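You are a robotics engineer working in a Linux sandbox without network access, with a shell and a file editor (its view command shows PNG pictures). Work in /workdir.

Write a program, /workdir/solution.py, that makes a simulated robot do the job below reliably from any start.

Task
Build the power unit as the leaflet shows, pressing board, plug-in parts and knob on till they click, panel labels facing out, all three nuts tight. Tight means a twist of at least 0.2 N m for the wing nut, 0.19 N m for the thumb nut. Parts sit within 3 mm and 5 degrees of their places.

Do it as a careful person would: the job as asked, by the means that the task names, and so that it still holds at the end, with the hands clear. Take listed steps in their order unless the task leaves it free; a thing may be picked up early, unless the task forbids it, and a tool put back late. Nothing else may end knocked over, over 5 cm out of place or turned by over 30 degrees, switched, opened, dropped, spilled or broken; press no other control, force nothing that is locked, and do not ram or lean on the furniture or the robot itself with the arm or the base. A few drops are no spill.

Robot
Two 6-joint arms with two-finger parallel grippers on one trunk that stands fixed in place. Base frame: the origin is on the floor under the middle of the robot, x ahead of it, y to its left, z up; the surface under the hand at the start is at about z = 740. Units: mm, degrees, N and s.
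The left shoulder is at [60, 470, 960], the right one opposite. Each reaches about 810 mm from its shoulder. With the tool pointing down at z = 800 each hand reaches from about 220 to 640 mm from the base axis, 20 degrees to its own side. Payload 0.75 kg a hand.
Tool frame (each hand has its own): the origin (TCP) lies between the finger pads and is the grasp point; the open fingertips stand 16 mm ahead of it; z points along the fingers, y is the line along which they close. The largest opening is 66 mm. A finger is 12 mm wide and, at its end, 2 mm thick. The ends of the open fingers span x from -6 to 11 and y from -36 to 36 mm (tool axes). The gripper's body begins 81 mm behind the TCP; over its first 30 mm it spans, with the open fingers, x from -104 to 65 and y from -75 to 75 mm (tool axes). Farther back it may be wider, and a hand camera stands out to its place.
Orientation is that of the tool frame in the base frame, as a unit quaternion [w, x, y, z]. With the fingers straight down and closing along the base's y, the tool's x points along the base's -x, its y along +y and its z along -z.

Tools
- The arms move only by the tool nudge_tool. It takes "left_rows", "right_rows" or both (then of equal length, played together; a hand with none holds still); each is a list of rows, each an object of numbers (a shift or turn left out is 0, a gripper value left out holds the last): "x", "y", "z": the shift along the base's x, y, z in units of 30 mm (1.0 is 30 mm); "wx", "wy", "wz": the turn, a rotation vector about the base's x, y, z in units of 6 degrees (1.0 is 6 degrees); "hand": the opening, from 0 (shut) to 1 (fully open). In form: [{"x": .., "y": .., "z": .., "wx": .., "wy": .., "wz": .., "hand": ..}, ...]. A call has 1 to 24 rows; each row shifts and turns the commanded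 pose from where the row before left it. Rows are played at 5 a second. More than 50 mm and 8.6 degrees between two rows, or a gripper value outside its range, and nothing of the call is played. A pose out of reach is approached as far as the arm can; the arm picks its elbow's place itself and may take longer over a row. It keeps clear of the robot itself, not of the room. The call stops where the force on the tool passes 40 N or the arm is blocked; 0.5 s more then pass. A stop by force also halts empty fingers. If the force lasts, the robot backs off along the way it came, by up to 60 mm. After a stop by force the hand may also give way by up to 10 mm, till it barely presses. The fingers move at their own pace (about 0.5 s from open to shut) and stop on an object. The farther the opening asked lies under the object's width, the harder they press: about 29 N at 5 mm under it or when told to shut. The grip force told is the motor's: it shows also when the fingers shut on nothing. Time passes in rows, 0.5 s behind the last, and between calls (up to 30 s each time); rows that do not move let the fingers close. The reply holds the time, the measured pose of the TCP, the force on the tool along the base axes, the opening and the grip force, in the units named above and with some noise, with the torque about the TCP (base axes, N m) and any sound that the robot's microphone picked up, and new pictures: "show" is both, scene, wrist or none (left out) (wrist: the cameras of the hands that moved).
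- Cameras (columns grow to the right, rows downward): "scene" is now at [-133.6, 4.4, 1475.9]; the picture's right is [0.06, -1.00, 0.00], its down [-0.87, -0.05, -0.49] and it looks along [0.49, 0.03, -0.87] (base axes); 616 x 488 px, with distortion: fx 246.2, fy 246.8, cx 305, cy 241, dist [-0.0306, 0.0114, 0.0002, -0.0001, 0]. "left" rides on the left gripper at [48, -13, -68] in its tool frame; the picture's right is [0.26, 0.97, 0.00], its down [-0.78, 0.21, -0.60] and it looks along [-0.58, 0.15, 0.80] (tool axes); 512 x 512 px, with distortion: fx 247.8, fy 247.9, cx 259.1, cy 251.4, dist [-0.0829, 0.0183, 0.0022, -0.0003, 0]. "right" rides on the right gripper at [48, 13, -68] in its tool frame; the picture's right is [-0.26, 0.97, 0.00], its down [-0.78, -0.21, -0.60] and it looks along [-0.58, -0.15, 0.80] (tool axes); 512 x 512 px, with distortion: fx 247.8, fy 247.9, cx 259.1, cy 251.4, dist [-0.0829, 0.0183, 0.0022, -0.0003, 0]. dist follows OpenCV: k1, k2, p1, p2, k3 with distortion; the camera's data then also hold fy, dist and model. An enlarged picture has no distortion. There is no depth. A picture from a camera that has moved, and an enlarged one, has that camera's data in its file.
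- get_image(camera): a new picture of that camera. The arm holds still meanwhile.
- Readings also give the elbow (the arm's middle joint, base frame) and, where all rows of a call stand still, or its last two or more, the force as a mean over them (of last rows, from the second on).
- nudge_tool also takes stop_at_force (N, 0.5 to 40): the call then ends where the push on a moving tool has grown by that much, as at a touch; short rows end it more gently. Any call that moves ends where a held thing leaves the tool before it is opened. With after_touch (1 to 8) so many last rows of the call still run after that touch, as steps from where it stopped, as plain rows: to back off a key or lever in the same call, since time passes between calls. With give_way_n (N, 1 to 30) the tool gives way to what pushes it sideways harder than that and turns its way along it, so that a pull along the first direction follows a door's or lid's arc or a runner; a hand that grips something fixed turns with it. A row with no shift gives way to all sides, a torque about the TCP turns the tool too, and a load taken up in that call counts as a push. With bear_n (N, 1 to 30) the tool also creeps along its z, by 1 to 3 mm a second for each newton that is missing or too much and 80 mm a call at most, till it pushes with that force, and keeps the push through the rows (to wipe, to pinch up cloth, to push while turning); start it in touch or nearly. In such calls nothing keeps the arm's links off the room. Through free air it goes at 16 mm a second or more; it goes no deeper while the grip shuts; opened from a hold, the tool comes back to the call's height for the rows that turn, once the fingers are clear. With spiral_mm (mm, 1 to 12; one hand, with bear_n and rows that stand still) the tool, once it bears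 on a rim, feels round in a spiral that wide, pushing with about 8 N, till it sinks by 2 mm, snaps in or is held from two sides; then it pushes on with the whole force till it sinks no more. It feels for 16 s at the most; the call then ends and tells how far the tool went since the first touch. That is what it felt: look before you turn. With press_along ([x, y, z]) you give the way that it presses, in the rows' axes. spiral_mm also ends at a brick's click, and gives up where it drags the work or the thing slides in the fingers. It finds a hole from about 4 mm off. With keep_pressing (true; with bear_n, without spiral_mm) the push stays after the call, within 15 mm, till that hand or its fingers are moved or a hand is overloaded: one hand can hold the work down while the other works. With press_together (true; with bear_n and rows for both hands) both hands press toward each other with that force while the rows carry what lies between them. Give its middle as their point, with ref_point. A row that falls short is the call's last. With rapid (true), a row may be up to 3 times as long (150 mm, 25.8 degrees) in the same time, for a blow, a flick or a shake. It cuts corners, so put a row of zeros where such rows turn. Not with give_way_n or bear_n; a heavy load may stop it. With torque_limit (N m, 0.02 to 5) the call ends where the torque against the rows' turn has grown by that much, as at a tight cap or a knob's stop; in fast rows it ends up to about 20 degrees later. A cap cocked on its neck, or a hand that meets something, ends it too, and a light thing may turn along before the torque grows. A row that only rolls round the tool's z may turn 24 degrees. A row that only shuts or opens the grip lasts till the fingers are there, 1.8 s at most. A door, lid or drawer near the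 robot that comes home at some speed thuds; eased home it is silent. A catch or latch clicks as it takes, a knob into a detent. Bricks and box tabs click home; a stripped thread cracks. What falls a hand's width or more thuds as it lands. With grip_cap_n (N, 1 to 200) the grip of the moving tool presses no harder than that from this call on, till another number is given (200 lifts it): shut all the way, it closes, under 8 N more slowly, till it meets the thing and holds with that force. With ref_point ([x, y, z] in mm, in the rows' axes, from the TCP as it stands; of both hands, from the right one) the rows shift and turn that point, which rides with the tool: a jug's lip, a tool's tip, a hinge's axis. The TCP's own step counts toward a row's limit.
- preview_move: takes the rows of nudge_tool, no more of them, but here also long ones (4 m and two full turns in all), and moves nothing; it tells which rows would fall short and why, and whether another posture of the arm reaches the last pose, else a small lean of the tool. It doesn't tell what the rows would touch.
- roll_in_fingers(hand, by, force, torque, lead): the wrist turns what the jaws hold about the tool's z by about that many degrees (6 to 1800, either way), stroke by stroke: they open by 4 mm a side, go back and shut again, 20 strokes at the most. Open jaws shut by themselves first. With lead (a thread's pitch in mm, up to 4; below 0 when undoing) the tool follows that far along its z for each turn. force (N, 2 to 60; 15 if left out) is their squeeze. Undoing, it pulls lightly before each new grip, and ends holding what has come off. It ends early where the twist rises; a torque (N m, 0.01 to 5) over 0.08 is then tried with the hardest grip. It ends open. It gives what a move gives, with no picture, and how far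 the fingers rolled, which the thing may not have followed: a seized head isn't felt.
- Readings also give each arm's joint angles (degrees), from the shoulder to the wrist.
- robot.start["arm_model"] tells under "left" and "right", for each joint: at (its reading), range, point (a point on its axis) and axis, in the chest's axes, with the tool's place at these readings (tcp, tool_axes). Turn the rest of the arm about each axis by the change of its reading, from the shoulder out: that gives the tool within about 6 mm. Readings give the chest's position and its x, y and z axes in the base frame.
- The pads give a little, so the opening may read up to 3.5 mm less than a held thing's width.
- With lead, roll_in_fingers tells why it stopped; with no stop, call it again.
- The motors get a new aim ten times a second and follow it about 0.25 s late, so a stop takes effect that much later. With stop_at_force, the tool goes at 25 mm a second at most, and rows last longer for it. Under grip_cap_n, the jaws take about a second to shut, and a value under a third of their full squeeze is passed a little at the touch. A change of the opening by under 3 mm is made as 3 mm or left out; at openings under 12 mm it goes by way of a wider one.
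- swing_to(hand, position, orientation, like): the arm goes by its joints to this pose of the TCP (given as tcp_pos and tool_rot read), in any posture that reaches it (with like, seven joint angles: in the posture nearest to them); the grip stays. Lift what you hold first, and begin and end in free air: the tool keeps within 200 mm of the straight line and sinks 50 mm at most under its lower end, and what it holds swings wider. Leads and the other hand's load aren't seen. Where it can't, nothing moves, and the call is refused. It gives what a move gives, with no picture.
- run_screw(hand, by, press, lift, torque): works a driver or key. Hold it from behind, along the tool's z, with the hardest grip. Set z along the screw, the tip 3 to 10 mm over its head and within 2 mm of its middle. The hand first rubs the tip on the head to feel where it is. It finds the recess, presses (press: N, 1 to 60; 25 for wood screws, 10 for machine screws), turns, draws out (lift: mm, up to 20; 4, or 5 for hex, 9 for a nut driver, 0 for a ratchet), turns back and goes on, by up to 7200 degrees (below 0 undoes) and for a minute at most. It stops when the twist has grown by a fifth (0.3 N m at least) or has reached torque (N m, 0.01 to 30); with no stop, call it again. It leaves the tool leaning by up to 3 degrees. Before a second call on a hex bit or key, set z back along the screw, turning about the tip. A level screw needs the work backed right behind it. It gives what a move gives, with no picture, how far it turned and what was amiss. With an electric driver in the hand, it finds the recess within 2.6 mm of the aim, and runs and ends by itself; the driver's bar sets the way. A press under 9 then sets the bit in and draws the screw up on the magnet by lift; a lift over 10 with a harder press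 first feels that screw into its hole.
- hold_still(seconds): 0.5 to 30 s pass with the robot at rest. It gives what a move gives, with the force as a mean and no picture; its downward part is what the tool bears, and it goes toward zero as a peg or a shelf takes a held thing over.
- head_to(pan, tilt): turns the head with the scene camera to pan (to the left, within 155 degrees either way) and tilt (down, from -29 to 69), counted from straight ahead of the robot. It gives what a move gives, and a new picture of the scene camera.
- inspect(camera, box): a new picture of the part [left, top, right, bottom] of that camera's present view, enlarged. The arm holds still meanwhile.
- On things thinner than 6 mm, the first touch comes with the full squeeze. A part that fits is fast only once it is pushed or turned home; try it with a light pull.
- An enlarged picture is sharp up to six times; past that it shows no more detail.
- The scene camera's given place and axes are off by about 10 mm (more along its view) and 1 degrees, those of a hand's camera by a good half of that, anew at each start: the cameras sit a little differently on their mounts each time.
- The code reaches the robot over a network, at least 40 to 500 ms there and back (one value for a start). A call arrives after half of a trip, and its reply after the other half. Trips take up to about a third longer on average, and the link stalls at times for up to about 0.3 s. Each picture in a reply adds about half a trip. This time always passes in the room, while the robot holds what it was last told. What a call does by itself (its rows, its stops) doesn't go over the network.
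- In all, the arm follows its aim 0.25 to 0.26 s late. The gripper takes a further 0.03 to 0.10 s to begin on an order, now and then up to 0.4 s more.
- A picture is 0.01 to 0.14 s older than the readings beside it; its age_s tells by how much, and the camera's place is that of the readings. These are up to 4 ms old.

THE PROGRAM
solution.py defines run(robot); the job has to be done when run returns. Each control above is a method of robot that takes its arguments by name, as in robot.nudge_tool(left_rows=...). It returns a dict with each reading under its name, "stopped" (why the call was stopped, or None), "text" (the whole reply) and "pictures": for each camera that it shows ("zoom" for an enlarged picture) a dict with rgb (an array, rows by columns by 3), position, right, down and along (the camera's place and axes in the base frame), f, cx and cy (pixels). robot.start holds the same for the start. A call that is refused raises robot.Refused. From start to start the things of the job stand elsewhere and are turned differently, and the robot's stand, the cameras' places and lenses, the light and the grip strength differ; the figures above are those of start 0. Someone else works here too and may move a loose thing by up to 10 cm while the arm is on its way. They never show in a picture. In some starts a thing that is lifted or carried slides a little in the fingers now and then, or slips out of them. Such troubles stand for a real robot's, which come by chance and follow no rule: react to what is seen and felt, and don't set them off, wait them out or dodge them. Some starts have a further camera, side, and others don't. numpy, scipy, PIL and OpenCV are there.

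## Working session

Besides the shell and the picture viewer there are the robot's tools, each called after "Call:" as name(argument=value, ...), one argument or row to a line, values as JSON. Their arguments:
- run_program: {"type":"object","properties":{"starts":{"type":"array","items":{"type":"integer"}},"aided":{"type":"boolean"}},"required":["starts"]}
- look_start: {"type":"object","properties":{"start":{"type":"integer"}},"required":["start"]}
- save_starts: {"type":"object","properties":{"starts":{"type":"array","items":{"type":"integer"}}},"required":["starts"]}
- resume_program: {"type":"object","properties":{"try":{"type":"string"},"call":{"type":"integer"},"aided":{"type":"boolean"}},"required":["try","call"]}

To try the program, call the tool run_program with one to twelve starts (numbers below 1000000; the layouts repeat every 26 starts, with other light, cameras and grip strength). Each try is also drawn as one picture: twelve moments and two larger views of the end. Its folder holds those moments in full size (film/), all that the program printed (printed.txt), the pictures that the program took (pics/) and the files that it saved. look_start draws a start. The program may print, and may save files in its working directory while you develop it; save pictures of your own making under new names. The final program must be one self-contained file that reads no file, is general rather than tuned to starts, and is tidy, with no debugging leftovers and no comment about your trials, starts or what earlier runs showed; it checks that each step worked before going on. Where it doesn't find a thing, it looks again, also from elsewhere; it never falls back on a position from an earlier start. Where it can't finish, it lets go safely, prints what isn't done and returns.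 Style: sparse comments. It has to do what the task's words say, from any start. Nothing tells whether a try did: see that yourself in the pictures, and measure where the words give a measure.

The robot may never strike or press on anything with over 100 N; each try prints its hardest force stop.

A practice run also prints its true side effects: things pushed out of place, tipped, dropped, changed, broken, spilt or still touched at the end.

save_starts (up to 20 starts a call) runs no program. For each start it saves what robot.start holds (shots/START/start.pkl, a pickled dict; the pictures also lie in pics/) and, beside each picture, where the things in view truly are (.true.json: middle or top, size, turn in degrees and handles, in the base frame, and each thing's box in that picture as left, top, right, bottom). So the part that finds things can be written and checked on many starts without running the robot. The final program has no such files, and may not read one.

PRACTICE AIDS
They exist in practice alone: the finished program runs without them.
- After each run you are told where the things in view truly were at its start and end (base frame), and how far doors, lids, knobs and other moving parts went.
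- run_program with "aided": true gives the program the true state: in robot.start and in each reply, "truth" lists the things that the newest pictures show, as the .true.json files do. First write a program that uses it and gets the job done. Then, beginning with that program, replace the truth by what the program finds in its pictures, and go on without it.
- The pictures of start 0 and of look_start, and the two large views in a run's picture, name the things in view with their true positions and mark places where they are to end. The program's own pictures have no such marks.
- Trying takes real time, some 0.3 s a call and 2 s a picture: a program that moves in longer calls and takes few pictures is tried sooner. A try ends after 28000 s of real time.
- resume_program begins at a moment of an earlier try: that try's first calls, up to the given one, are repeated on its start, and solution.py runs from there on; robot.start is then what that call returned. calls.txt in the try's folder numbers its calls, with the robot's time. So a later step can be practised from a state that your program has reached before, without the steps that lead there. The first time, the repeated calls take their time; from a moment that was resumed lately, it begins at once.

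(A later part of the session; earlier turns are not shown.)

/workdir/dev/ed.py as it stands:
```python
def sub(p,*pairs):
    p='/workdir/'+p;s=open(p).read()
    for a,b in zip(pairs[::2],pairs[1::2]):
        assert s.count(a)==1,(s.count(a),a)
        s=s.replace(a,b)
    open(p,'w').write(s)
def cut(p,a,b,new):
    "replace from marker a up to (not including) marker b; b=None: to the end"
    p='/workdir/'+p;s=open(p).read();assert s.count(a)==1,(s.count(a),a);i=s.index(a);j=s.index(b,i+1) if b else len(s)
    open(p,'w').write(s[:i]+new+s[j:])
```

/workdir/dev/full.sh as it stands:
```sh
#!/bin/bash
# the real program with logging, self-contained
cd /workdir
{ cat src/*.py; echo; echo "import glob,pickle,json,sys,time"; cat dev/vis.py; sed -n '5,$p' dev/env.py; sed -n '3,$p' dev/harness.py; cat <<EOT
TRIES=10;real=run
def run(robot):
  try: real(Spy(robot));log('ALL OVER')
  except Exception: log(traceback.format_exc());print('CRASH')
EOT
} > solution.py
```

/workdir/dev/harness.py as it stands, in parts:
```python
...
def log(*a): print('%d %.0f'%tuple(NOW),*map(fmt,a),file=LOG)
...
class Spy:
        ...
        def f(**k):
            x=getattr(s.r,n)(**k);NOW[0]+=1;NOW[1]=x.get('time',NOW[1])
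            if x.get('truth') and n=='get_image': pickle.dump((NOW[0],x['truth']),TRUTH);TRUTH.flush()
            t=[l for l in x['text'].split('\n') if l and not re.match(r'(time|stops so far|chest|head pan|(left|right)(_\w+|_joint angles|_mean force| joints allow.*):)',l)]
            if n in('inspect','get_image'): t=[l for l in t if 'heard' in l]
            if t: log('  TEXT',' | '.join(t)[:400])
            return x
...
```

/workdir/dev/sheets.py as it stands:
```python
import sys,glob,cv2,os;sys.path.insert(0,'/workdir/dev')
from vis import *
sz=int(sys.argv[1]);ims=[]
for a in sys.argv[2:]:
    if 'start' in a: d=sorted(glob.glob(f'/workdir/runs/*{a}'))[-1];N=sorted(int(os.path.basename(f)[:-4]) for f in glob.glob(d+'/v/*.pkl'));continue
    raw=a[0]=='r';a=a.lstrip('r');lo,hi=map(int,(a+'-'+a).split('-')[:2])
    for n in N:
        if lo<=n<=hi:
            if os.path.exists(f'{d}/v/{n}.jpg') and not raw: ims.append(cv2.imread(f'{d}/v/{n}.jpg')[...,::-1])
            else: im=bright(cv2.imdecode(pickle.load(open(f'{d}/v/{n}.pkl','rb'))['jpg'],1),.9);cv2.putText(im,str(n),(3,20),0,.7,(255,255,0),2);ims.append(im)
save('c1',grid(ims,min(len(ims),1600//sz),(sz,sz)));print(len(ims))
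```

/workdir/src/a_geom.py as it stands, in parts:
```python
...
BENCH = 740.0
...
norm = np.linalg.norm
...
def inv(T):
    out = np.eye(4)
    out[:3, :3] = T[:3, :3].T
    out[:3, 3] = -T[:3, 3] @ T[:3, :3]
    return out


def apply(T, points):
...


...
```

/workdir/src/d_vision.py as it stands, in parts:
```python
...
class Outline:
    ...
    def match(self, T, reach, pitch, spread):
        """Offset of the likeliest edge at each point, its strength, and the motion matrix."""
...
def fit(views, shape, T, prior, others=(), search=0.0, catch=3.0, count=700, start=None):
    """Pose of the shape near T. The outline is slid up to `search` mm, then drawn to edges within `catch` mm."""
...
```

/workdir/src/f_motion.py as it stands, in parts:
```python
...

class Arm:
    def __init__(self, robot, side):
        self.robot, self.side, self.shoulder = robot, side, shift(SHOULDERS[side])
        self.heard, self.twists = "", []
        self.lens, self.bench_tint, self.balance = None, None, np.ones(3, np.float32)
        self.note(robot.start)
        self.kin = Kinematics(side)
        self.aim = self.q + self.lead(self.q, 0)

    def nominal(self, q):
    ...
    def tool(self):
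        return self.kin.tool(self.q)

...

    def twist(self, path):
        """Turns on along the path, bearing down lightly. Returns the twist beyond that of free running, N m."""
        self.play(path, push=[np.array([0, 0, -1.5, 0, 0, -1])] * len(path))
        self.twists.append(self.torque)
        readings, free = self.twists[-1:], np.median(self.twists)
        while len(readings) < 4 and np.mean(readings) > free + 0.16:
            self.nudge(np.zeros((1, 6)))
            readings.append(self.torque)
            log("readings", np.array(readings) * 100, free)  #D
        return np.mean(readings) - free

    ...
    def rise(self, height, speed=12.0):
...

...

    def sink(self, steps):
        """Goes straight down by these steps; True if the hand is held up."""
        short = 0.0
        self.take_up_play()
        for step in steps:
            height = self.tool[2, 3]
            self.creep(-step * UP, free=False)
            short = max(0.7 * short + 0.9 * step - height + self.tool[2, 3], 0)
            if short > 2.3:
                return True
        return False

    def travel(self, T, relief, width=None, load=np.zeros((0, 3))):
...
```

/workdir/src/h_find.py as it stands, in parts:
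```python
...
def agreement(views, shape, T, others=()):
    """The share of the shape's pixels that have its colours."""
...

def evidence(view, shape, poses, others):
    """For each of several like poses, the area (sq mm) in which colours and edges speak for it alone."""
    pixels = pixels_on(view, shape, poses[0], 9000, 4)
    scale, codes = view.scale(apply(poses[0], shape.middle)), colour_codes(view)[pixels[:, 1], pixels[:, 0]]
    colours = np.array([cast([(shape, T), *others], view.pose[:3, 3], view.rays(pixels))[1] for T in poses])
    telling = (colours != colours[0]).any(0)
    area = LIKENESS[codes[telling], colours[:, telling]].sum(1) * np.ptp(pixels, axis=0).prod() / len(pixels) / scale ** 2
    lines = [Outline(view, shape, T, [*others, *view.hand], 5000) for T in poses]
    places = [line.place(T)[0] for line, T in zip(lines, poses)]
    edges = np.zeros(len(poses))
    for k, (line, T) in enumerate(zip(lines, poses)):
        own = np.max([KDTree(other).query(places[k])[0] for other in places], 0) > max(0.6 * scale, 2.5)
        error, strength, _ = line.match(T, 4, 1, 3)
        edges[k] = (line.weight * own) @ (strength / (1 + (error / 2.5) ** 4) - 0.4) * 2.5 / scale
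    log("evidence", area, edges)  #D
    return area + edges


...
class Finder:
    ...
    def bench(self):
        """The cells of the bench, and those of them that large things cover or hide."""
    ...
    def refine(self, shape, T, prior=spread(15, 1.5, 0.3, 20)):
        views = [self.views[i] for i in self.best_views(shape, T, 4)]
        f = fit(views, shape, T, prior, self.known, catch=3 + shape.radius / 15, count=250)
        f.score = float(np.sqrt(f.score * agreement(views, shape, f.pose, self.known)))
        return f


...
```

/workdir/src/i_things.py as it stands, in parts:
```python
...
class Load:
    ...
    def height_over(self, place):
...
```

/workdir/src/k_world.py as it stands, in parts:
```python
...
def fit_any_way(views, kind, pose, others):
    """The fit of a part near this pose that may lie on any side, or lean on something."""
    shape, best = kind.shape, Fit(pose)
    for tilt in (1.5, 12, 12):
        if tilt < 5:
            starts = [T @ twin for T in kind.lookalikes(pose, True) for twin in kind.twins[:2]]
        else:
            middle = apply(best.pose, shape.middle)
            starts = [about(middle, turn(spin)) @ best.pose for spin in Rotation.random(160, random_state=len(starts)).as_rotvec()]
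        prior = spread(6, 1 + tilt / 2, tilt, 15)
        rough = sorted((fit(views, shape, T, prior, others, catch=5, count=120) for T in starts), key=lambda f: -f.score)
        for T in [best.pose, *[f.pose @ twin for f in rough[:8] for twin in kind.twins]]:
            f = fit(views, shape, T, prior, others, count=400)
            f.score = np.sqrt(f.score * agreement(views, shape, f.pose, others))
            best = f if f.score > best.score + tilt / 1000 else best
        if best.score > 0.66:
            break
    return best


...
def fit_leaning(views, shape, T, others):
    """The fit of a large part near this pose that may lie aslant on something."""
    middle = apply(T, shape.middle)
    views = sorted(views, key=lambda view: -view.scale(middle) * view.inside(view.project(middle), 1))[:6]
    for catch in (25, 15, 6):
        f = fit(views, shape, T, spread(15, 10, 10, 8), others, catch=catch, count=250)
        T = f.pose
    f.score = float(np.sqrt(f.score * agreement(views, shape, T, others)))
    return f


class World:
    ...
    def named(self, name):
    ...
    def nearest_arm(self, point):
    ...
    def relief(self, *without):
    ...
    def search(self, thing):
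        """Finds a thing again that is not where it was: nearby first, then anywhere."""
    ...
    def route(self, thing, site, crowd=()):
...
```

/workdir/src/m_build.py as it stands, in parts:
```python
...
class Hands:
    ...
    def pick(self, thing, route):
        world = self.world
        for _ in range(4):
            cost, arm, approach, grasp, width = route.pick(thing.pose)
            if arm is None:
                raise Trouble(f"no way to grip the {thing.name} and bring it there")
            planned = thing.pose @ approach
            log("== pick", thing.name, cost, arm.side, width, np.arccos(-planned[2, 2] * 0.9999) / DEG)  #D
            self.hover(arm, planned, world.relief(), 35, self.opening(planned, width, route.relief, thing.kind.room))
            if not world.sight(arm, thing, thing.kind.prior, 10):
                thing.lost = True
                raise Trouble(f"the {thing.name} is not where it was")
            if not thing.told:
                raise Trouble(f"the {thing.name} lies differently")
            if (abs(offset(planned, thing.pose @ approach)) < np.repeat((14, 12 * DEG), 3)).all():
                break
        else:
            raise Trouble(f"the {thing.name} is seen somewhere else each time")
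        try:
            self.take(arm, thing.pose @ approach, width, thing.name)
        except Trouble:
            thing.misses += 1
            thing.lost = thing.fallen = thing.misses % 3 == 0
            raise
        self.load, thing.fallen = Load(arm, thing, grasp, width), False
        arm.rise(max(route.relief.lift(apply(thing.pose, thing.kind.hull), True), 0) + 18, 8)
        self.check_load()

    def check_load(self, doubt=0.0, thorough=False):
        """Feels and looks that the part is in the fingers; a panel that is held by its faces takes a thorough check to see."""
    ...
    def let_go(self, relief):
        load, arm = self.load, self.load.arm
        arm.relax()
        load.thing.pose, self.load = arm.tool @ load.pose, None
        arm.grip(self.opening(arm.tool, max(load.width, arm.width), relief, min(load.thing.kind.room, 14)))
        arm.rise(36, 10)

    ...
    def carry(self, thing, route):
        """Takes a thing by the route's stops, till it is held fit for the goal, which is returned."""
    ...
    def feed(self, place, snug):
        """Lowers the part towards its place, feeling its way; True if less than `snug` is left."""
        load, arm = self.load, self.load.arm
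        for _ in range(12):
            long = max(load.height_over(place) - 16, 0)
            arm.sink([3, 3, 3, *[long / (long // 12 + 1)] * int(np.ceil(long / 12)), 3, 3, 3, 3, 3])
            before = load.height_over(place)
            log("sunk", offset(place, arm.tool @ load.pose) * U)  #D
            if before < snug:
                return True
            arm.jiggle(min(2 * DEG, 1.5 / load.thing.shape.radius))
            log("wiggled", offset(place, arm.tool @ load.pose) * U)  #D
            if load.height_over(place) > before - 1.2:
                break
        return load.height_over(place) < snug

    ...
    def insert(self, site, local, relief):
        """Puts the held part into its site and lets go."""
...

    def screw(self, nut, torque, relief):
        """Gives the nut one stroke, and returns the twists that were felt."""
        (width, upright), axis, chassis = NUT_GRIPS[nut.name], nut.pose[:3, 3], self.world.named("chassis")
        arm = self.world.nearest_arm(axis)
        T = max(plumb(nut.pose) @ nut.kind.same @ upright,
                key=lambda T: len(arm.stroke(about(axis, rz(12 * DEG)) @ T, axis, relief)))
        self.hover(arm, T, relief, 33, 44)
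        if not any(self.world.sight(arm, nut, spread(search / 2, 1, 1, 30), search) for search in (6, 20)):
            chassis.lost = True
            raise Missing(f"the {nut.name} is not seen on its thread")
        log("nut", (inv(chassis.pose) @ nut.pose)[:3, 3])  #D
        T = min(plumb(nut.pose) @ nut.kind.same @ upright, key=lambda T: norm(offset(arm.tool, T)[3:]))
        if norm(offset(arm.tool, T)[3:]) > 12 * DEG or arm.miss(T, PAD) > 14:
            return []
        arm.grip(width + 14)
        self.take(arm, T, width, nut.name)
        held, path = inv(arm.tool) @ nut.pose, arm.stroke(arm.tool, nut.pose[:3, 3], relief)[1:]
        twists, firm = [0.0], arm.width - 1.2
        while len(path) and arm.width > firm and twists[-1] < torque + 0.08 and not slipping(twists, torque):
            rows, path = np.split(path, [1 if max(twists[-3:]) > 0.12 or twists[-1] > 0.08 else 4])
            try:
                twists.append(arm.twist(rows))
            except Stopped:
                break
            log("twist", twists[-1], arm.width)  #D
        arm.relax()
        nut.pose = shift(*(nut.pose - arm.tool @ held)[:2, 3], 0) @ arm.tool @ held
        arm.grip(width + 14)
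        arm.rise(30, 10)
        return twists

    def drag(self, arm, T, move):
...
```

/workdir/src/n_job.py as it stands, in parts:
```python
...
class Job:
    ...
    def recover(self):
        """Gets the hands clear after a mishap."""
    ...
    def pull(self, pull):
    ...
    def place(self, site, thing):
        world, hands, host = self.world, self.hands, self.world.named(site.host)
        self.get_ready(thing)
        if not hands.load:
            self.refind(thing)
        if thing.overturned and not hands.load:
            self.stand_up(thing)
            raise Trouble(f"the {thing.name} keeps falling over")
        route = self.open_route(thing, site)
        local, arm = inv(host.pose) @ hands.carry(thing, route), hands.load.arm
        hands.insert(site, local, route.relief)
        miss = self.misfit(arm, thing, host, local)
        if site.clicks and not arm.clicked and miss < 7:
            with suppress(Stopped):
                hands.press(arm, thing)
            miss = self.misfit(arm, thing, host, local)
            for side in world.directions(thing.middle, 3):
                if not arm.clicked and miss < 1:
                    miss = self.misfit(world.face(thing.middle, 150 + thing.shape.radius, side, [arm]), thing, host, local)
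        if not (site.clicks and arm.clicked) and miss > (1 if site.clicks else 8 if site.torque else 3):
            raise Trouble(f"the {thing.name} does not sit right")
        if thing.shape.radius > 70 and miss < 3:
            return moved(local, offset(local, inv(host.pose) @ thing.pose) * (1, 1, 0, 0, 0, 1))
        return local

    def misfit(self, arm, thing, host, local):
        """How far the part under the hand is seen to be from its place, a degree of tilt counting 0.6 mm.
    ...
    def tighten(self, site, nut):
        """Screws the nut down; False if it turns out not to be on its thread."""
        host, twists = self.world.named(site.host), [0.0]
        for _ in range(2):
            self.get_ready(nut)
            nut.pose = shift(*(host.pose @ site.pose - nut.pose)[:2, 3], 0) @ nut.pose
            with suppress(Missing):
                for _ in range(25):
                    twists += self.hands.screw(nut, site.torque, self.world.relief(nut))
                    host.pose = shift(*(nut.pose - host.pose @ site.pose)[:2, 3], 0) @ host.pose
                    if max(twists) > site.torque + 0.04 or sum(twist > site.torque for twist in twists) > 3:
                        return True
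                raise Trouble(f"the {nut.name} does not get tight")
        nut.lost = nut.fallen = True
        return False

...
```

```bash
cd /workdir && awk '$1>=73 && $1<=85' runs/049_start337/trace.txt | cut -c1-150;  cut -d' ' -f1,3- runs/049_start337/log.txt | grep -v " play \| drag \| held \| unit " | awk '$1>=273 && $1<=380' | cut -c1-75 | head -50; cut -d' ' -f1,3- runs/049_start337/log.txt | grep -v " play \| drag \| held " | awk '$1>=1425 && $1<=1570' | cut -c1-105 | head -70
```

```text
73 l 2 [-1.8 0.9 -6.2] [597.8 120.1 807.6] [-33.6 55.5 48.2 3.2 56.1 -9.2] [7.3 -5.2 3.2] 18.0
74 l 1 [-0.0 -0.0 -3.0] [597.8 120.1 806.9] [-33.6 55.5 48.4 3.2 55.8 -9.3] [3.7 -2.6 1.5] 18.0
75 l 1 [-0.0 -0.0 -3.0] [597.9 119.9 806.1] [-33.6 55.5 48.6 3.2 55.5 -9.3] [1.3 -2.2 3.4] 18.0
76 l 13 [-0.6 2.4 -2.6] [595.9 120.6 802.2] [-33.8 56.0 48.2 3.5 56.3 -9.2] [-10.8 7.8 0.6] 17.4
77 l 1 [-0.0 -0.0 -3.0] [596.4 120.3 802.1] [-33.8 56.0 48.2 3.5 56.1 -9.3] [2.2 -2.7 2.3] 17.4
78 l 13 [-1.4 0.2 -1.0] [595.9 121.6 798.3] [-33.7 56.5 47.9 3.6 56.4 -9.0] [-10.3 7.0 0.6] 17.4
79 l 1 [-0.0 -0.0 -3.0] [595.8 121.6 797.9] [-33.7 56.5 47.9 3.5 56.4 -9.0] [-9.0 4.8 3.6] 17.4
80 l 1 [-0.0 -0.0 -3.0] [596.3 121.4 794.6] [-33.7 56.9 47.9 3.5 56.0 -9.0] [-6.7 3.3 2.6] 17.4
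81 l 1 [-0.0 -0.0 -3.0] [596.2 121.2 793.9] [-33.7 56.9 47.9 3.5 55.9 -9.0] [-2.5 0.9 5.9] 17.4
82 l 13 [-0.0 0.8 0.9] [596.1 121.2 789.6] [-33.7 57.5 47.5 3.5 56.0 -8.6] [-3.6 2.4 0.1] 17.3
83 l 1 [-0.0 -0.0 -3.0] [596.1 121.2 789.7] [-33.7 57.5 47.5 3.5 56.0 -8.6] [-3.5 2.6 1.5] 17.3
84 l 13 [-0.0 0.0 -1.3] [596.4 121.3 789.1] [-33.7 57.7 47.2 3.6 56.2 -8.3] [-0.3 -0.9 6.8] 17.3
85 l 7 [11.1 -2.2 84.0] [601.9 120.8 844.9] [-33.4 54.4 43.1 3.2 62.4 -9.0] [1.8 -1.8 -6.3] 17.3
273 wiggled [-2.4 2.3 28.5 0.1 0.6 -0.7]
275 sunk [-2.2 2.4 28.0 0.1 0.5 -0.7]
276 wiggled [-2.6 2.9 20.9 -0.0 0.5 -1.0]
277 sunk [-2.6 2.9 20.9 -0.1 0.5 -0.7]
278 wiggled [-3.4 3.0 16.7 -0.1 0.2 -1.1]
279 sunk [-3.3 3.1 16.7 -0.1 0.2 -1.1]
280 wiggled [-3.1 3.5 13.7 -0.2 0.0 -0.9]
282 sunk [-2.9 3.3 13.0 -0.3 -0.0 -0.8]
283 wiggled [-4.2 3.8 8.6 -0.3 0.1 -0.9]
285 sunk [-3.9 4.0 7.4 -0.5 -0.0 -0.8]
286 wiggled [-4.1 4.3 5.3 -0.5 -0.1 -1.0]
288 sunk [-4.0 4.1 3.8 -0.6 -0.2 -1.1]
289 wiggled [-4.3 3.9 1.9 -0.6 -0.2 -1.1]
294 sight seat 0.82 0.96 606 [-0.2 0.0 -3.1 0.6 0.2 -2.1]
294 check [-4.3 4.1 0.0 0.1 0.1 -3.1] 
294 !!! TROUBLE the seat does not sit right
295 == pick seat 1.06 left 20 19.77
297 sight seat 0.83 0.96 570 [0.1 -0.1 -0.5 -0.0 -0.1 -1.6]
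302 at [-0.6 0.1 -1.6 -0.0 -0.0 -0.3]
303 grip 17.40 32.80
305 put 0.81 True [597.4 120.4 746.0]
315 at [0.2 -0.4 1.4 0.0 0.1 0.1]
325 sunk [0.9 -1.3 0.2 -0.1 -0.3 0.0]
330 sight seat 0.80 0.97 597 [-0.3 0.1 -0.3 0.1 0.3 -0.1]
330 check [0.5 -0.3 0.1 0.0 0.1 -0.0] 
330 #### STATE 1 board
330 == aside fan
333 sight fan 0.91 0.78 617 [0.7 -0.8 -1.3 -0.0 -0.2 -0.4]
333 evidence [25.5 0.3] [0.0 -12.1]
333 votes [37.3 0.0]
333 == pick fan 1.47 left 50 10.13
335 sight fan 0.80 0.84 551 [-0.7 0.1 -0.3 0.2 0.5 0.0]
340 at [-0.3 0.8 -2.4 -0.3 -0.4 0.2]
341 grip 48.80 33.10
343 put 1.08 False [452.0 332.0 740.0]
351 down [-0.9 0.5 -0.7 0.2 0.2 0.0]
354 == aside wing nut
354 == pick wing nut 0.95 right 34.00 0.81
357 sight wing nut 0.90 0.58 527 [0.2 -0.2 -1.5 -0.1 -0.3 -0.1]
361 at [-2.1 -0.5 0.5 0.2 0.5 0.1]
362 grip 32.50 33.30
364 put 0.94 False [592.0 -304.0 740.0]
375 down [-0.8 0.2 0.5 0.4 -0.4 0.2]
378 == pick board 3.31 right 22 30.01
1425 sight rear panel 0.94 0.69 567 [-1.0 -0.0 -0.0 -0.0 0.0 -0.1]
1425 evidence [733.9 399.3] [174.7 -30.0]
1425 votes [539.3 0.0]
1425 == pick rear panel 0.07 left 2 0.82
1427 sight rear panel 0.68 0.59 551 [0.3 0.6 0.0 0.0 0.0 0.1]
1431 at [-0.4 0.2 1.1 -0.3 -0.3 0.3]
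1432 grip 1.70 32.90
1433 put 0.05 True [491.7 125.6 746.1]
1440 panel 0.86 0.74 0.71 [1.6 0.4 -1.6 -0.6 0.3 -0.3] [0.0 -0.3 0.0 0.6 0.0 -0.4]
1441 unit 0.81 255 [-0.5 1.3 -1.2 0.1 -0.4 -0.1]
1445 unit 0.72 219 [0.2 -0.0 0.6 0.1 0.2 0.1]
1446 at [-0.2 0.0 0.2 -0.3 -0.7 -0.3]
1447 sunk [0.2 -0.6 64.1 -0.4 -0.8 -0.4]
1448 wiggled [1.7 2.2 59.6 -0.0 -0.7 -0.2]
1449 sunk [1.7 2.0 59.6 -0.0 -0.7 -0.2]
1450 wiggled [2.3 1.6 59.3 0.1 -0.8 -0.4]
1457 panel 0.82 0.74 0.73 [1.6 0.2 0.5 -0.4 2.2 0.3] [0.0 -0.3 0.0 0.6 0.0 -0.3]
1458 unit 0.80 284 [-0.1 -0.1 -0.3 -0.1 -0.2 -0.0]
1462 unit 0.68 193 [0.1 0.2 0.1 0.4 0.2 0.2]
1463 at [1.3 0.3 2.7 -0.5 -0.3 0.1]
1467 at [-1.5 1.8 -0.0 0.1 0.3 -0.2]
1471 at [-0.4 0.4 -2.8 0.0 -0.0 0.6]
1473 sunk [-0.7 0.3 59.9 0.0 -0.0 0.8]
1474 wiggled [-1.6 3.6 54.0 0.7 0.6 0.5]
1476 sunk [-1.0 2.6 53.8 0.6 0.4 0.8]
1477 wiggled [-3.1 5.4 47.3 1.3 1.1 0.4]
1479 sunk [-1.8 3.7 46.5 0.9 0.8 0.6]
1480 wiggled [-2.2 5.3 40.0 1.4 1.2 0.4]
1482 sunk [-1.9 6.4 38.3 1.5 1.1 0.3]
1483 wiggled [-2.2 9.4 32.9 2.0 1.3 0.3]
1484 sunk [-2.1 9.2 32.7 1.9 1.3 0.3]
1485 wiggled [-1.8 8.8 32.5 2.0 1.2 -0.1]
1492 panel 0.76 0.85 0.71 [-12.3 -0.4 -1.4 0.2 -15.9 1.1] [-0.0 0.1 -0.0 0.1 -0.0 -0.7]
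1493 unit 0.84 304 [-0.3 -0.1 -0.4 -0.3 -0.2 -0.2]
1493 !!! TROUBLE the rear panel has turned in the fingers
1495 == aside rear panel
1503 panel 0.87 0.86 0.75 [0.0 0.1 0.0 -0.3 0.2 0.3] [-0.0 0.1 -0.0 -0.1 -0.0 -0.7]
1513 sunk [2.1 -1.8 11.9 0.2 -0.7 -0.5]
1514 wiggled [1.1 -2.0 12.0 0.1 -0.6 -0.4]
1514 !!! TROUBLE the rear panel does not go into the rack
1517 == aside rear panel
1525 panel 0.84 0.86 0.77 [-3.8 0.0 -0.4 0.0 -5.9 0.3] [-0.0 0.2 -0.0 0.0 -0.0 -1.0]
1537 sunk [-0.4 -1.1 0.8 0.1 -0.2 -0.2]
1547 search rear panel 0.83 0.83 [536.7 449.4 775.0] [0.0 0.2 10.0]
1549 sight rear panel 0.77 0.80 455 [0.7 -0.5 -0.5 -0.0 -0.0 0.3]
1549 evidence [1883.2 941.5] [202.4 -106.6]
1549 votes [1250.6 0.0]
1549 == pick rear panel 0.08 left 2 1.58
1551 sight rear panel 0.63 0.62 533 [-0.6 -0.4 0.0 -0.0 -0.1 -0.2]
1555 at [-0.3 1.3 0.5 -0.2 -0.2 0.3]
1556 grip 1.70 33.00
1557 put 0.05 True [490.9 126.8 745.0]
1564 panel 0.81 0.76 0.68 [-0.1 0.2 3.2 -0.3 -0.4 -0.1] [0.0 -0.2 0.0 0.3 -0.0 -0.4]
1565 unit 0.84 267 [0.2 0.2 0.1 -0.0 -0.0 0.0]
1568 unit 0.73 242 [-0.2 -0.2 0.3 0.1 0.1 0.1]
1569 at [-0.9 -0.4 -1.9 -0.3 -0.2 0.2]
```

```bash
cd /workdir && python3 - <<'E'
exec(open('dev/ed.py').read())
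sub('src/f_motion.py','''    def sink(self, steps):
        """Goes straight down by these steps; True if the hand is held up."""''','''    def sink(self, steps, most=2.3):
        """Goes straight down by these steps, till the hand is held up and has lately fallen `most` mm short."""''',
'''            if short > 2.3:
                return True
        return False
''','''            if short > most:
                break
''','''class Arm:
''','''class Home(Trouble):
    """A part at its place holds against a light pull."""


class Arm:
''')
sub('src/m_build.py','''        for _ in range(12):
            long = max(load.height_over(place) - 16, 0)
            arm.sink([3, 3, 3, *[long / (long // 12 + 1)] * int(np.ceil(long / 12)), 3, 3, 3, 3, 3])
''','''        for entered in range(12):
            long = max(load.height_over(place) - 16, 0)
            arm.sink([3, 3, 3, *[long / (long // 12 + 1)] * int(np.ceil(long / 12)), 3, 3, 3, 3, 3], 5.5 if entered else 2.3)
''','''        arm.rise(max(route.relief.lift(apply(thing.pose, thing.kind.hull), True), 0) + 18, 8)
        self.check_load()
''','''        self.lift(route)

    def lift(self, route):
        arm, thing = self.load.arm, self.load.thing
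        low = arm.tool[2, 3]
        arm.rise(max(route.relief.lift(apply(thing.pose, thing.kind.hull), True), 0) + 18, 8)
        if arm.tool[2, 3] < low + 5:
            if (norm((route.goals - thing.pose)[:, :3, 3], axis=1) < 9).any():
                self.let_go(route.relief)
                raise Home(f"the {thing.name} sits fast")
            arm.rise(32, 8)
        self.check_load()
''','min(load.thing.kind.room, 14)','min(load.thing.kind.room - 5, 14)')
cut('src/n_job.py','''        local, arm = inv(host.pose) @ hands.carry(thing, route), hands.load.arm''','''        if site.clicks and not arm.clicked and miss < 7:''','''        try:
            goal = hands.carry(thing, route)
        except Home:
            return site.pose
        local, arm = inv(host.pose) @ goal, hands.load.arm
        try:
            hands.insert(site, local, route.relief)
            return self.settle(arm, site, thing, local)
        except Trouble:
            if not (site.clicks and arm.clicked):
                raise
        hands.load, thing.pose = None, host.pose @ local
        self.recover()
        return local

    def settle(self, arm, site, thing, local):
        """Checks a part that was put in, presses it home if need be, and returns its pose on its host."""
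        world, hands, host = self.world, self.hands, self.world.named(site.host)
        miss = self.misfit(arm, thing, host, local)
''')
sub('src/h_find.py','''        f = fit(views, shape, T, prior, self.known, catch=3 + shape.radius / 15, count=250)
        f.score = float(np.sqrt(f.score * agreement(views, shape, f.pose, self.known)))
        return f
''','''        return rated(views, shape, fit(views, shape, T, prior, self.known, catch=3 + shape.radius / 15, count=250), self.known)
''','''def evidence(''','''def rated(views, shape, f, others):
    """The fit, scored by edges and colours alike, and the worse the deeper it would lie in the bench."""
    sunk = max(BENCH - 4 - apply(f.pose, shape.corners)[:, 2].min(), 0)
    f.score = float(np.sqrt(f.score * agreement(views, shape, f.pose, others)) - 0.03 * sunk)
    return f


def evidence(''')
sub('src/k_world.py','''            f = fit(views, shape, T, prior, others, count=400)
            f.score = np.sqrt(f.score * agreement(views, shape, f.pose, others))
''','''            f = rated(views, shape, fit(views, shape, T, prior, others, count=400), others)
''','''    f.score = float(np.sqrt(f.score * agreement(views, shape, T, others)))
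    return f
''','''    return rated(views, shape, f, others)
''')
E
grep -n "\.sink(" src/*.py | cut -c1-140; grep -n "def best_of" -A4 src/*.py; cut -d' ' -f1,3- runs/049_start322/log.txt | grep -v " play " | awk '($1>=972 && $1<=998)||($1>=1690 && $1<=1712)' | cut -c1-135; awk '$1>=1694 && $1<=1701' runs/049_start322/trace.txt | cut -c1-150; python3 dev/sheets.py 400 049_start322 975 992-998
```

```text
src/m_build.py:37:            arm.sink([2] * 4)
src/m_build.py:112:                arm.sink([2.5] * (18 if feel else int((arm.tool[2, 3] - T[2, 3]) / 2.5 + 0.5)))
src/m_build.py:223:            arm.sink([3, 3, 3, *[long / (long // 12 + 1)] * int(np.ceil(long / 12)), 3, 3, 3, 3, 3], 5.5 if entered else 
src/m_build.py:264:        arm.sink([3] * 5)
src/d_vision.py:169:def best_of(fits):
src/d_vision.py-170-    return max(fits, key=lambda f: f.score)
src/d_vision.py-171-
src/d_vision.py-172-
src/d_vision.py-173-def spread(xy, z, tilt, yaw):
972 == pick fuse 0.37 left 14 10.03
975 sight fuse 0.04 0.09 379 [-1.7 -11.4 0.5 0.0 -0.0 -6.8]
975 !!! TROUBLE the fuse is not where it was
984 search fuse [(0.79, 290, -28, 746)]
994 examine fuse 0.66 [290.8 -28.2 747.2] [-0.2 -0.0 10.0]
994 == pick fuse 0.36 left 14 9.16
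996 sight fuse 0.92 0.85 412 [-0.1 -0.5 -0.5 -0.2 -0.1 0.2]
1692 at [-0.3 0.3 -0.3 -0.1 -0.3 -0.1]
1693 grip 5.20 33.20
1694 drag 0.35 4.25 [0.1 -0.2 -0.1 0.1 -0.4 0.5] 5.20
1695 drag 0.42 5.50 [-0.0 -0.1 -0.1 0.3 -0.3 0.3] 5.20
1696 drag 0.42 6.75 [-0.0 -0.1 -0.1 0.3 -0.3 0.3] 5.20
1697 drag 0.49 8.00 [-0.0 -0.1 -0.1 0.3 -0.3 0.3] 5.20
1698 drag 2.19 9.08 [0.0 -0.2 -0.2 0.4 -0.5 -0.0] 5.20
1699   TEXT stopped in row 1 (left hand): the arm was blocked; the commanded pose is now the measured one
1699 !!! TROUBLE the left arm fell short (stopped in row 1 (left hand): the arm was blocked; the commanded pose is now the measured one
1710 search chassis [(0.88, 356, 100, 787)]
1710 == pull right [-25.0 -43.3 0.0] []
1694 l 1 [-25.6 -25.8 4.7] [453.4 14.9 816.3] [-51.6 45.2 66.6 8.0 48.4 -25.7] [4.6 7.1 5.2] 5.2
1695 l 1 [-9.6 -7.4 0.0] [453.2 15.0 816.2] [-51.6 45.3 66.5 7.9 48.6 -25.4] [-1.7 17.1 2.4] 5.2
1696 l 1 [-8.7 -6.9 1.6] [453.2 15.0 816.2] [-51.6 45.3 66.5 7.9 48.6 -25.4] [1.9 15.4 2.1] 5.2
1697 l 1 [-8.9 -6.5 0.2] [453.1 15.0 816.2] [-51.6 45.3 66.5 7.9 48.6 -25.4] [1.8 16.8 0.9] 5.2
1698 l 1 [-9.3 -6.1 -1.2] [452.0 13.7 816.2] [-51.8 45.3 66.4 8.1 48.6 -25.4] [4.1 18.4 4.3] 5.2
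1699 l 1 [-9.1 -6.5 1.3] [444.1 5.4 816.3] [-52.7 45.4 66.4 7.5 48.3 -25.0] [-1.7 -3.0 -0.7] 5.2
1700 l 2 [0.0 0.0 0.0] [444.0 5.4 816.3] [-52.7 45.4 66.4 7.6 48.3 -25.1] [3.1 -7.4 -2.1] 5.2
1701 l 2 [0.0 0.0 0.0] [448.2 8.7 816.5] [-52.3 45.4 66.4 8.0 48.3 -25.3] [2.1 -4.3 0.0] 15.3
4
```

View /workdir/pics/c1.png

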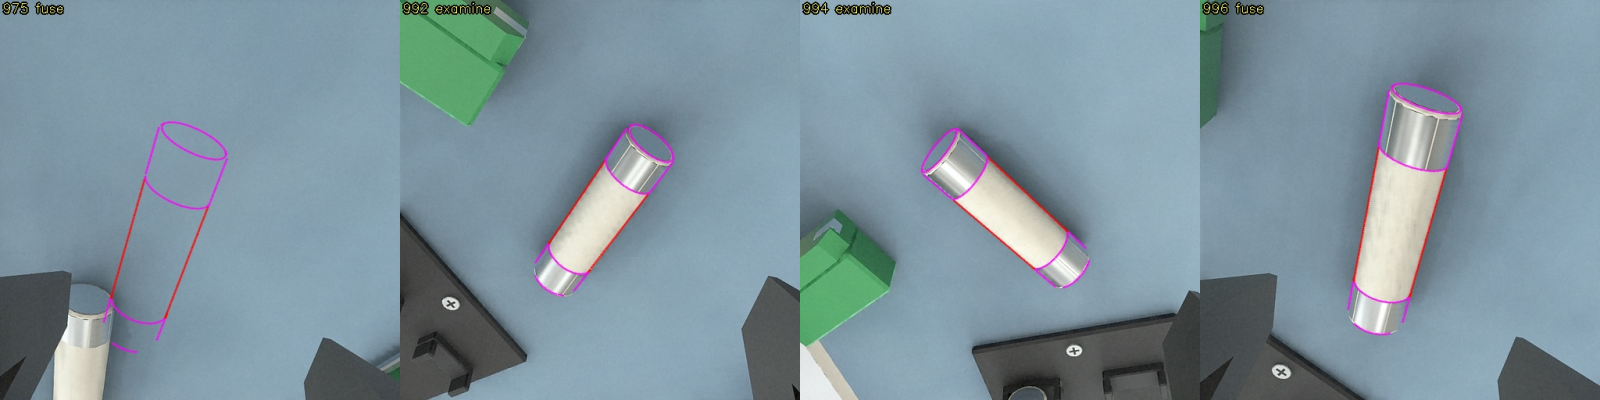

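```bash
cd /workdir && cat > dev/nm.py <<'E'
# near misses of a batch
import glob,re,sys,collections,numpy as np
S=collections.defaultdict(list)
for d in sorted(glob.glob(f'runs/{sys.argv[1]}_*')):
    k=d.split('start')[1];nm='';tw=[];rd=[]
    for l in list(open(d+'/log.txt'))+['0 0 #### STATE 20 end']:
        w=l.split()
        if len(w)<4: continue
        n=w[0];v=[np.array(x.split(),float) for x in re.findall(r'\[([-\d. ]+)\]',l)]
        if '#### STATE' in l:
            if tw: S['twist '+nm[:5]].append((round(max(tw),2),k,sum(t>.19 for t in tw)))
            nm=' '.join(w[5:]);tw=[]
        m=re.match(r'\d+ \d+ (.{3,5}) +(\d+)(?:/(\d+))?$',l.rstrip())
        if m and not nm:
            S['survey'].append((int(m[2]),k,m[1]))
            if m[3] and m[1] not in('capac','thumb'): S['margin'].append((int(m[2])-int(m[3]),k,m[1]))
        if w[2]=='sight': x=re.search(r'(\d\.\d\d) (\d\.\d\d) (\d+)',l);S['sight'].append((float(x[1]),k,n,w[3]))
        if w[2] in('held','unit'): S[w[2]].append((float(w[3]),k,n,nm[:5]))
        if w[2]=='panel': S['panel'].append((min(map(float,w[3:5])),k,n))
        if w[2]=='check': S['check'].append((-round(max(np.linalg.norm(v[0][:3]),.6*np.linalg.norm(v[0][3:5])),1),k,n,nm[:5]))
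        if w[2]=='twist': tw.append(float(w[3]))
        if w[2] in('push','press'): S[w[2]].append((-int(w[3]),k,nm[:5]))
for k,v in S.items(): v.sort();print(k,len(v),' '.join(':'.join(map(str,x)) for x in v[:7]))
E
python3 dev/nm.py 049; python3 dev/lint.py
```

```text
survey 276 60:318:capac 64:336:board 64:336:board 66:322:board 66:322:board 67:316:board 67:316:heat 
margin 79 13:335:wing  22:312:wing  23:322:wing  24:318:wing  25:316:fan 25:319:wing  26:314:fan
sight 824 0.0:312:58:seat 0.0:316:218:transformer 0.0:330:58:seat 0.04:322:975:fuse 0.4:316:1378:knob 0.44:322:1488:thumb 0.44:322:1545:thumb
held 918 0.36:333:1073:termi 0.42:316:1372:knob 0.42:319:977:termi 0.43:333:1376:thumb 0.43:335:1130:fan 0.44:319:1240:knob 0.44:322:1429:knob
unit 615 0.0:314:1181:lid 0.0:314:1185:lid 0.0:314:1206:lid 0.0:316:1317:lid 0.0:316:1321:lid 0.0:316:1342:lid 0.0:318:1181:lid
check 181 -6.8:335:1377:thumb -6.3:314:1267:thumb -6.2:314:1528:thumb -6.0:316:1430:thumb -6.0:322:1486:thumb -6.0:337:2042:thumb -5.9:337:294:seat
push 218 -26:314:knob -26:319:relay -26:333:board -26:335:capac -20:314:capac -20:314:capac -20:314:choke
twist wing  9 0.25:320:1 0.3:316:2 0.3:318:3 0.3:333:2 0.31:322:4 0.34:314:4 0.35:337:3
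panel 24 0.71:316:1194 0.71:318:1084 0.72:335:1212 0.74:337:1440 0.74:337:1457 0.75:335:1169 0.75:337:1592
twist thumb 18 0.26:316:2 0.26:322:5 0.27:316:3 0.28:314:2 0.28:318:1 0.28:319:1 0.28:319:4
attr? {'setter', 'CORNER', 'as_rotvec', 'SPREAD', 'from_rotvec', 'askew', 'CELLS', 'from_matrix'}
name? set() unused set()
2803 lines; long: 6
```

```bash
cd /workdir && cat > /tmp/tw.py <<'E'
import glob,sys
for d in sorted(glob.glob(f'runs/{sys.argv[1]}_*')):
    tw=[]
    for l in list(open(d+'/log.txt'))+['0 0 #### STATE 20 end']:
        w=l.split()
        if '#### STATE' in l:
            if tw: print(d[-3:],nm,' '.join(tw[-15:]))
            nm=w[5];tw=[]
        if len(w)>3 and w[2]=='twist': tw.append('%d'%round(100*float(w[3])))
        if len(w)>3 and w[2]=='nut': tw.append('|')
E
python3 /tmp/tw.py 049; grep -h "crack" runs/04*/log.txt | head
```

```text
314 wing | -1 4 -6 2 10 13 7 -1 5 16 26 25 28 34
314 thumb -8 5 -2 -7 -1 -6 -3 -9 -5 15 9 15 19 24 35
314 thumb 1 0 1 -1 2 1 1 3 -4 4 15 16 15 21 28
316 wing 0 3 -1 | -6 4 0 -3 8 4 12 15 17 20 30
316 thumb 1 3 -2 3 1 -1 1 -1 -6 -2 10 5 22 21 27
316 thumb -4 -3 1 2 7 -5 -6 2 6 10 15 19 23 26 19
318 wing 3 -1 -6 | 0 3 2 -3 10 2 1 19 21 26 30
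318 thumb 10 -5 -1 -7 4 8 -4 0 0 -2 0 -4 15 26 31
318 thumb -3 -2 4 -1 -1 -2 -4 4 5 1 4 -1 4 5 28
319 wing 6 8 1 0 | 6 -5 -1 7 -2 -3 8 16 26 36
319 thumb -8 -6 2 6 2 3 -1 -2 -4 -2 5 -5 2 18 28
319 thumb 0 1 2 0 6 -3 3 -1 13 2 14 21 25 24 28
320 wing -4 -3 -3 | 11 -2 10 -3 1 -1 6 15 14 25 16
320 thumb 5 0 3 -13 -11 2 4 -10 2 14 18 -1 14 24 33
320 thumb -5 -3 -5 -5 -1 0 1 1 6 5 -3 4 16 18 29
322 wing -3 | -2 4 -6 11 -2 -7 16 18 14 23 24 25 31
322 thumb 6 3 8 3 6 6 -5 -6 2 -7 -1 -4 -1 8 28
322 thumb 2 -3 0 1 -6 -2 -1 11 12 20 23 26 25 21 7
333 wing 0 -3 -3 0 | 5 -1 0 -1 3 -13 16 20 15 30
333 thumb -10 3 -1 -6 -8 -5 -2 -1 -7 1 9 10 9 7 28
333 thumb -5 1 0 6 4 1 4 -1 -1 -2 -5 -5 -4 14 29
335 wing -3 4 4 | -2 -5 1 2 3 4 19 20 23 25 37
335 thumb -4 4 1 -5 -2 0 -2 1 -5 15 1 | 15 20 30
335 thumb 13 10 7 -3 23 | 9 9 3 18 3 1 15 25 31
337 wing | 2 1 0 4 -3 12 1 12 16 16 16 21 27 35
337 thumb 1 -2 2 -6 0 -3 -4 -4 15 16 17 5 16 23 33
337 thumb 3 -8 2 4 -1 2 -6 8 5 5 6 0 3 4 29
```

```bash
cd /workdir && python3 - <<'E'
exec(open('dev/ed.py').read())
sub('src/f_motion.py','''    def twist(self, path):
        """Turns on along the path, bearing down lightly. Returns the twist beyond that of free running, N m."""''','''    def twist(self, path, before):
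        """Turns on along the path, bearing down lightly. Returns the twist beyond that of free running, N m,
        as a mean of several readings if it is high or was so before."""''',
'while len(readings) < 4 and np.mean(readings) > free + 0.16:','while len(readings) < 5 and max(np.mean(readings) - free, before) > 0.16:')
sub('src/m_build.py','def screw(self, nut, torque, relief):\n        """Gives the nut one stroke, and returns the twists that were felt."""',
'def screw(self, nut, torque, before):\n        """Gives the nut one stroke, and returns the twists that were felt; `before` is the last one so far."""',
'''        arm = self.world.nearest_arm(axis)
        T = max(plumb''','''        arm, relief = self.world.nearest_arm(axis), self.world.relief(nut)
        T = max(plumb''',
'twists, firm = [0.0], arm.width - 1.2','twists, firm = [min(before, 0.15)], arm.width - 1.2','arm.twist(rows))','arm.twist(rows, twists[-1]))','''        arm.rise(30, 10)
        return twists
''','''        arm.rise(30, 10)
        return twists[1:]
''')
sub('src/n_job.py','self.hands.screw(nut, site.torque, self.world.relief(nut))','self.hands.screw(nut, site.torque, twists[-1])','site.torque + 0.04 or','site.torque + 0.06 or')
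E
python3 dev/lint.py; dev/full.sh
```

```text
attr? {'CELLS', 'askew', 'CORNER', 'SPREAD', 'setter', 'from_rotvec', 'as_rotvec', 'from_matrix'}
name? set() unused set()
2804 lines; long: 6
```

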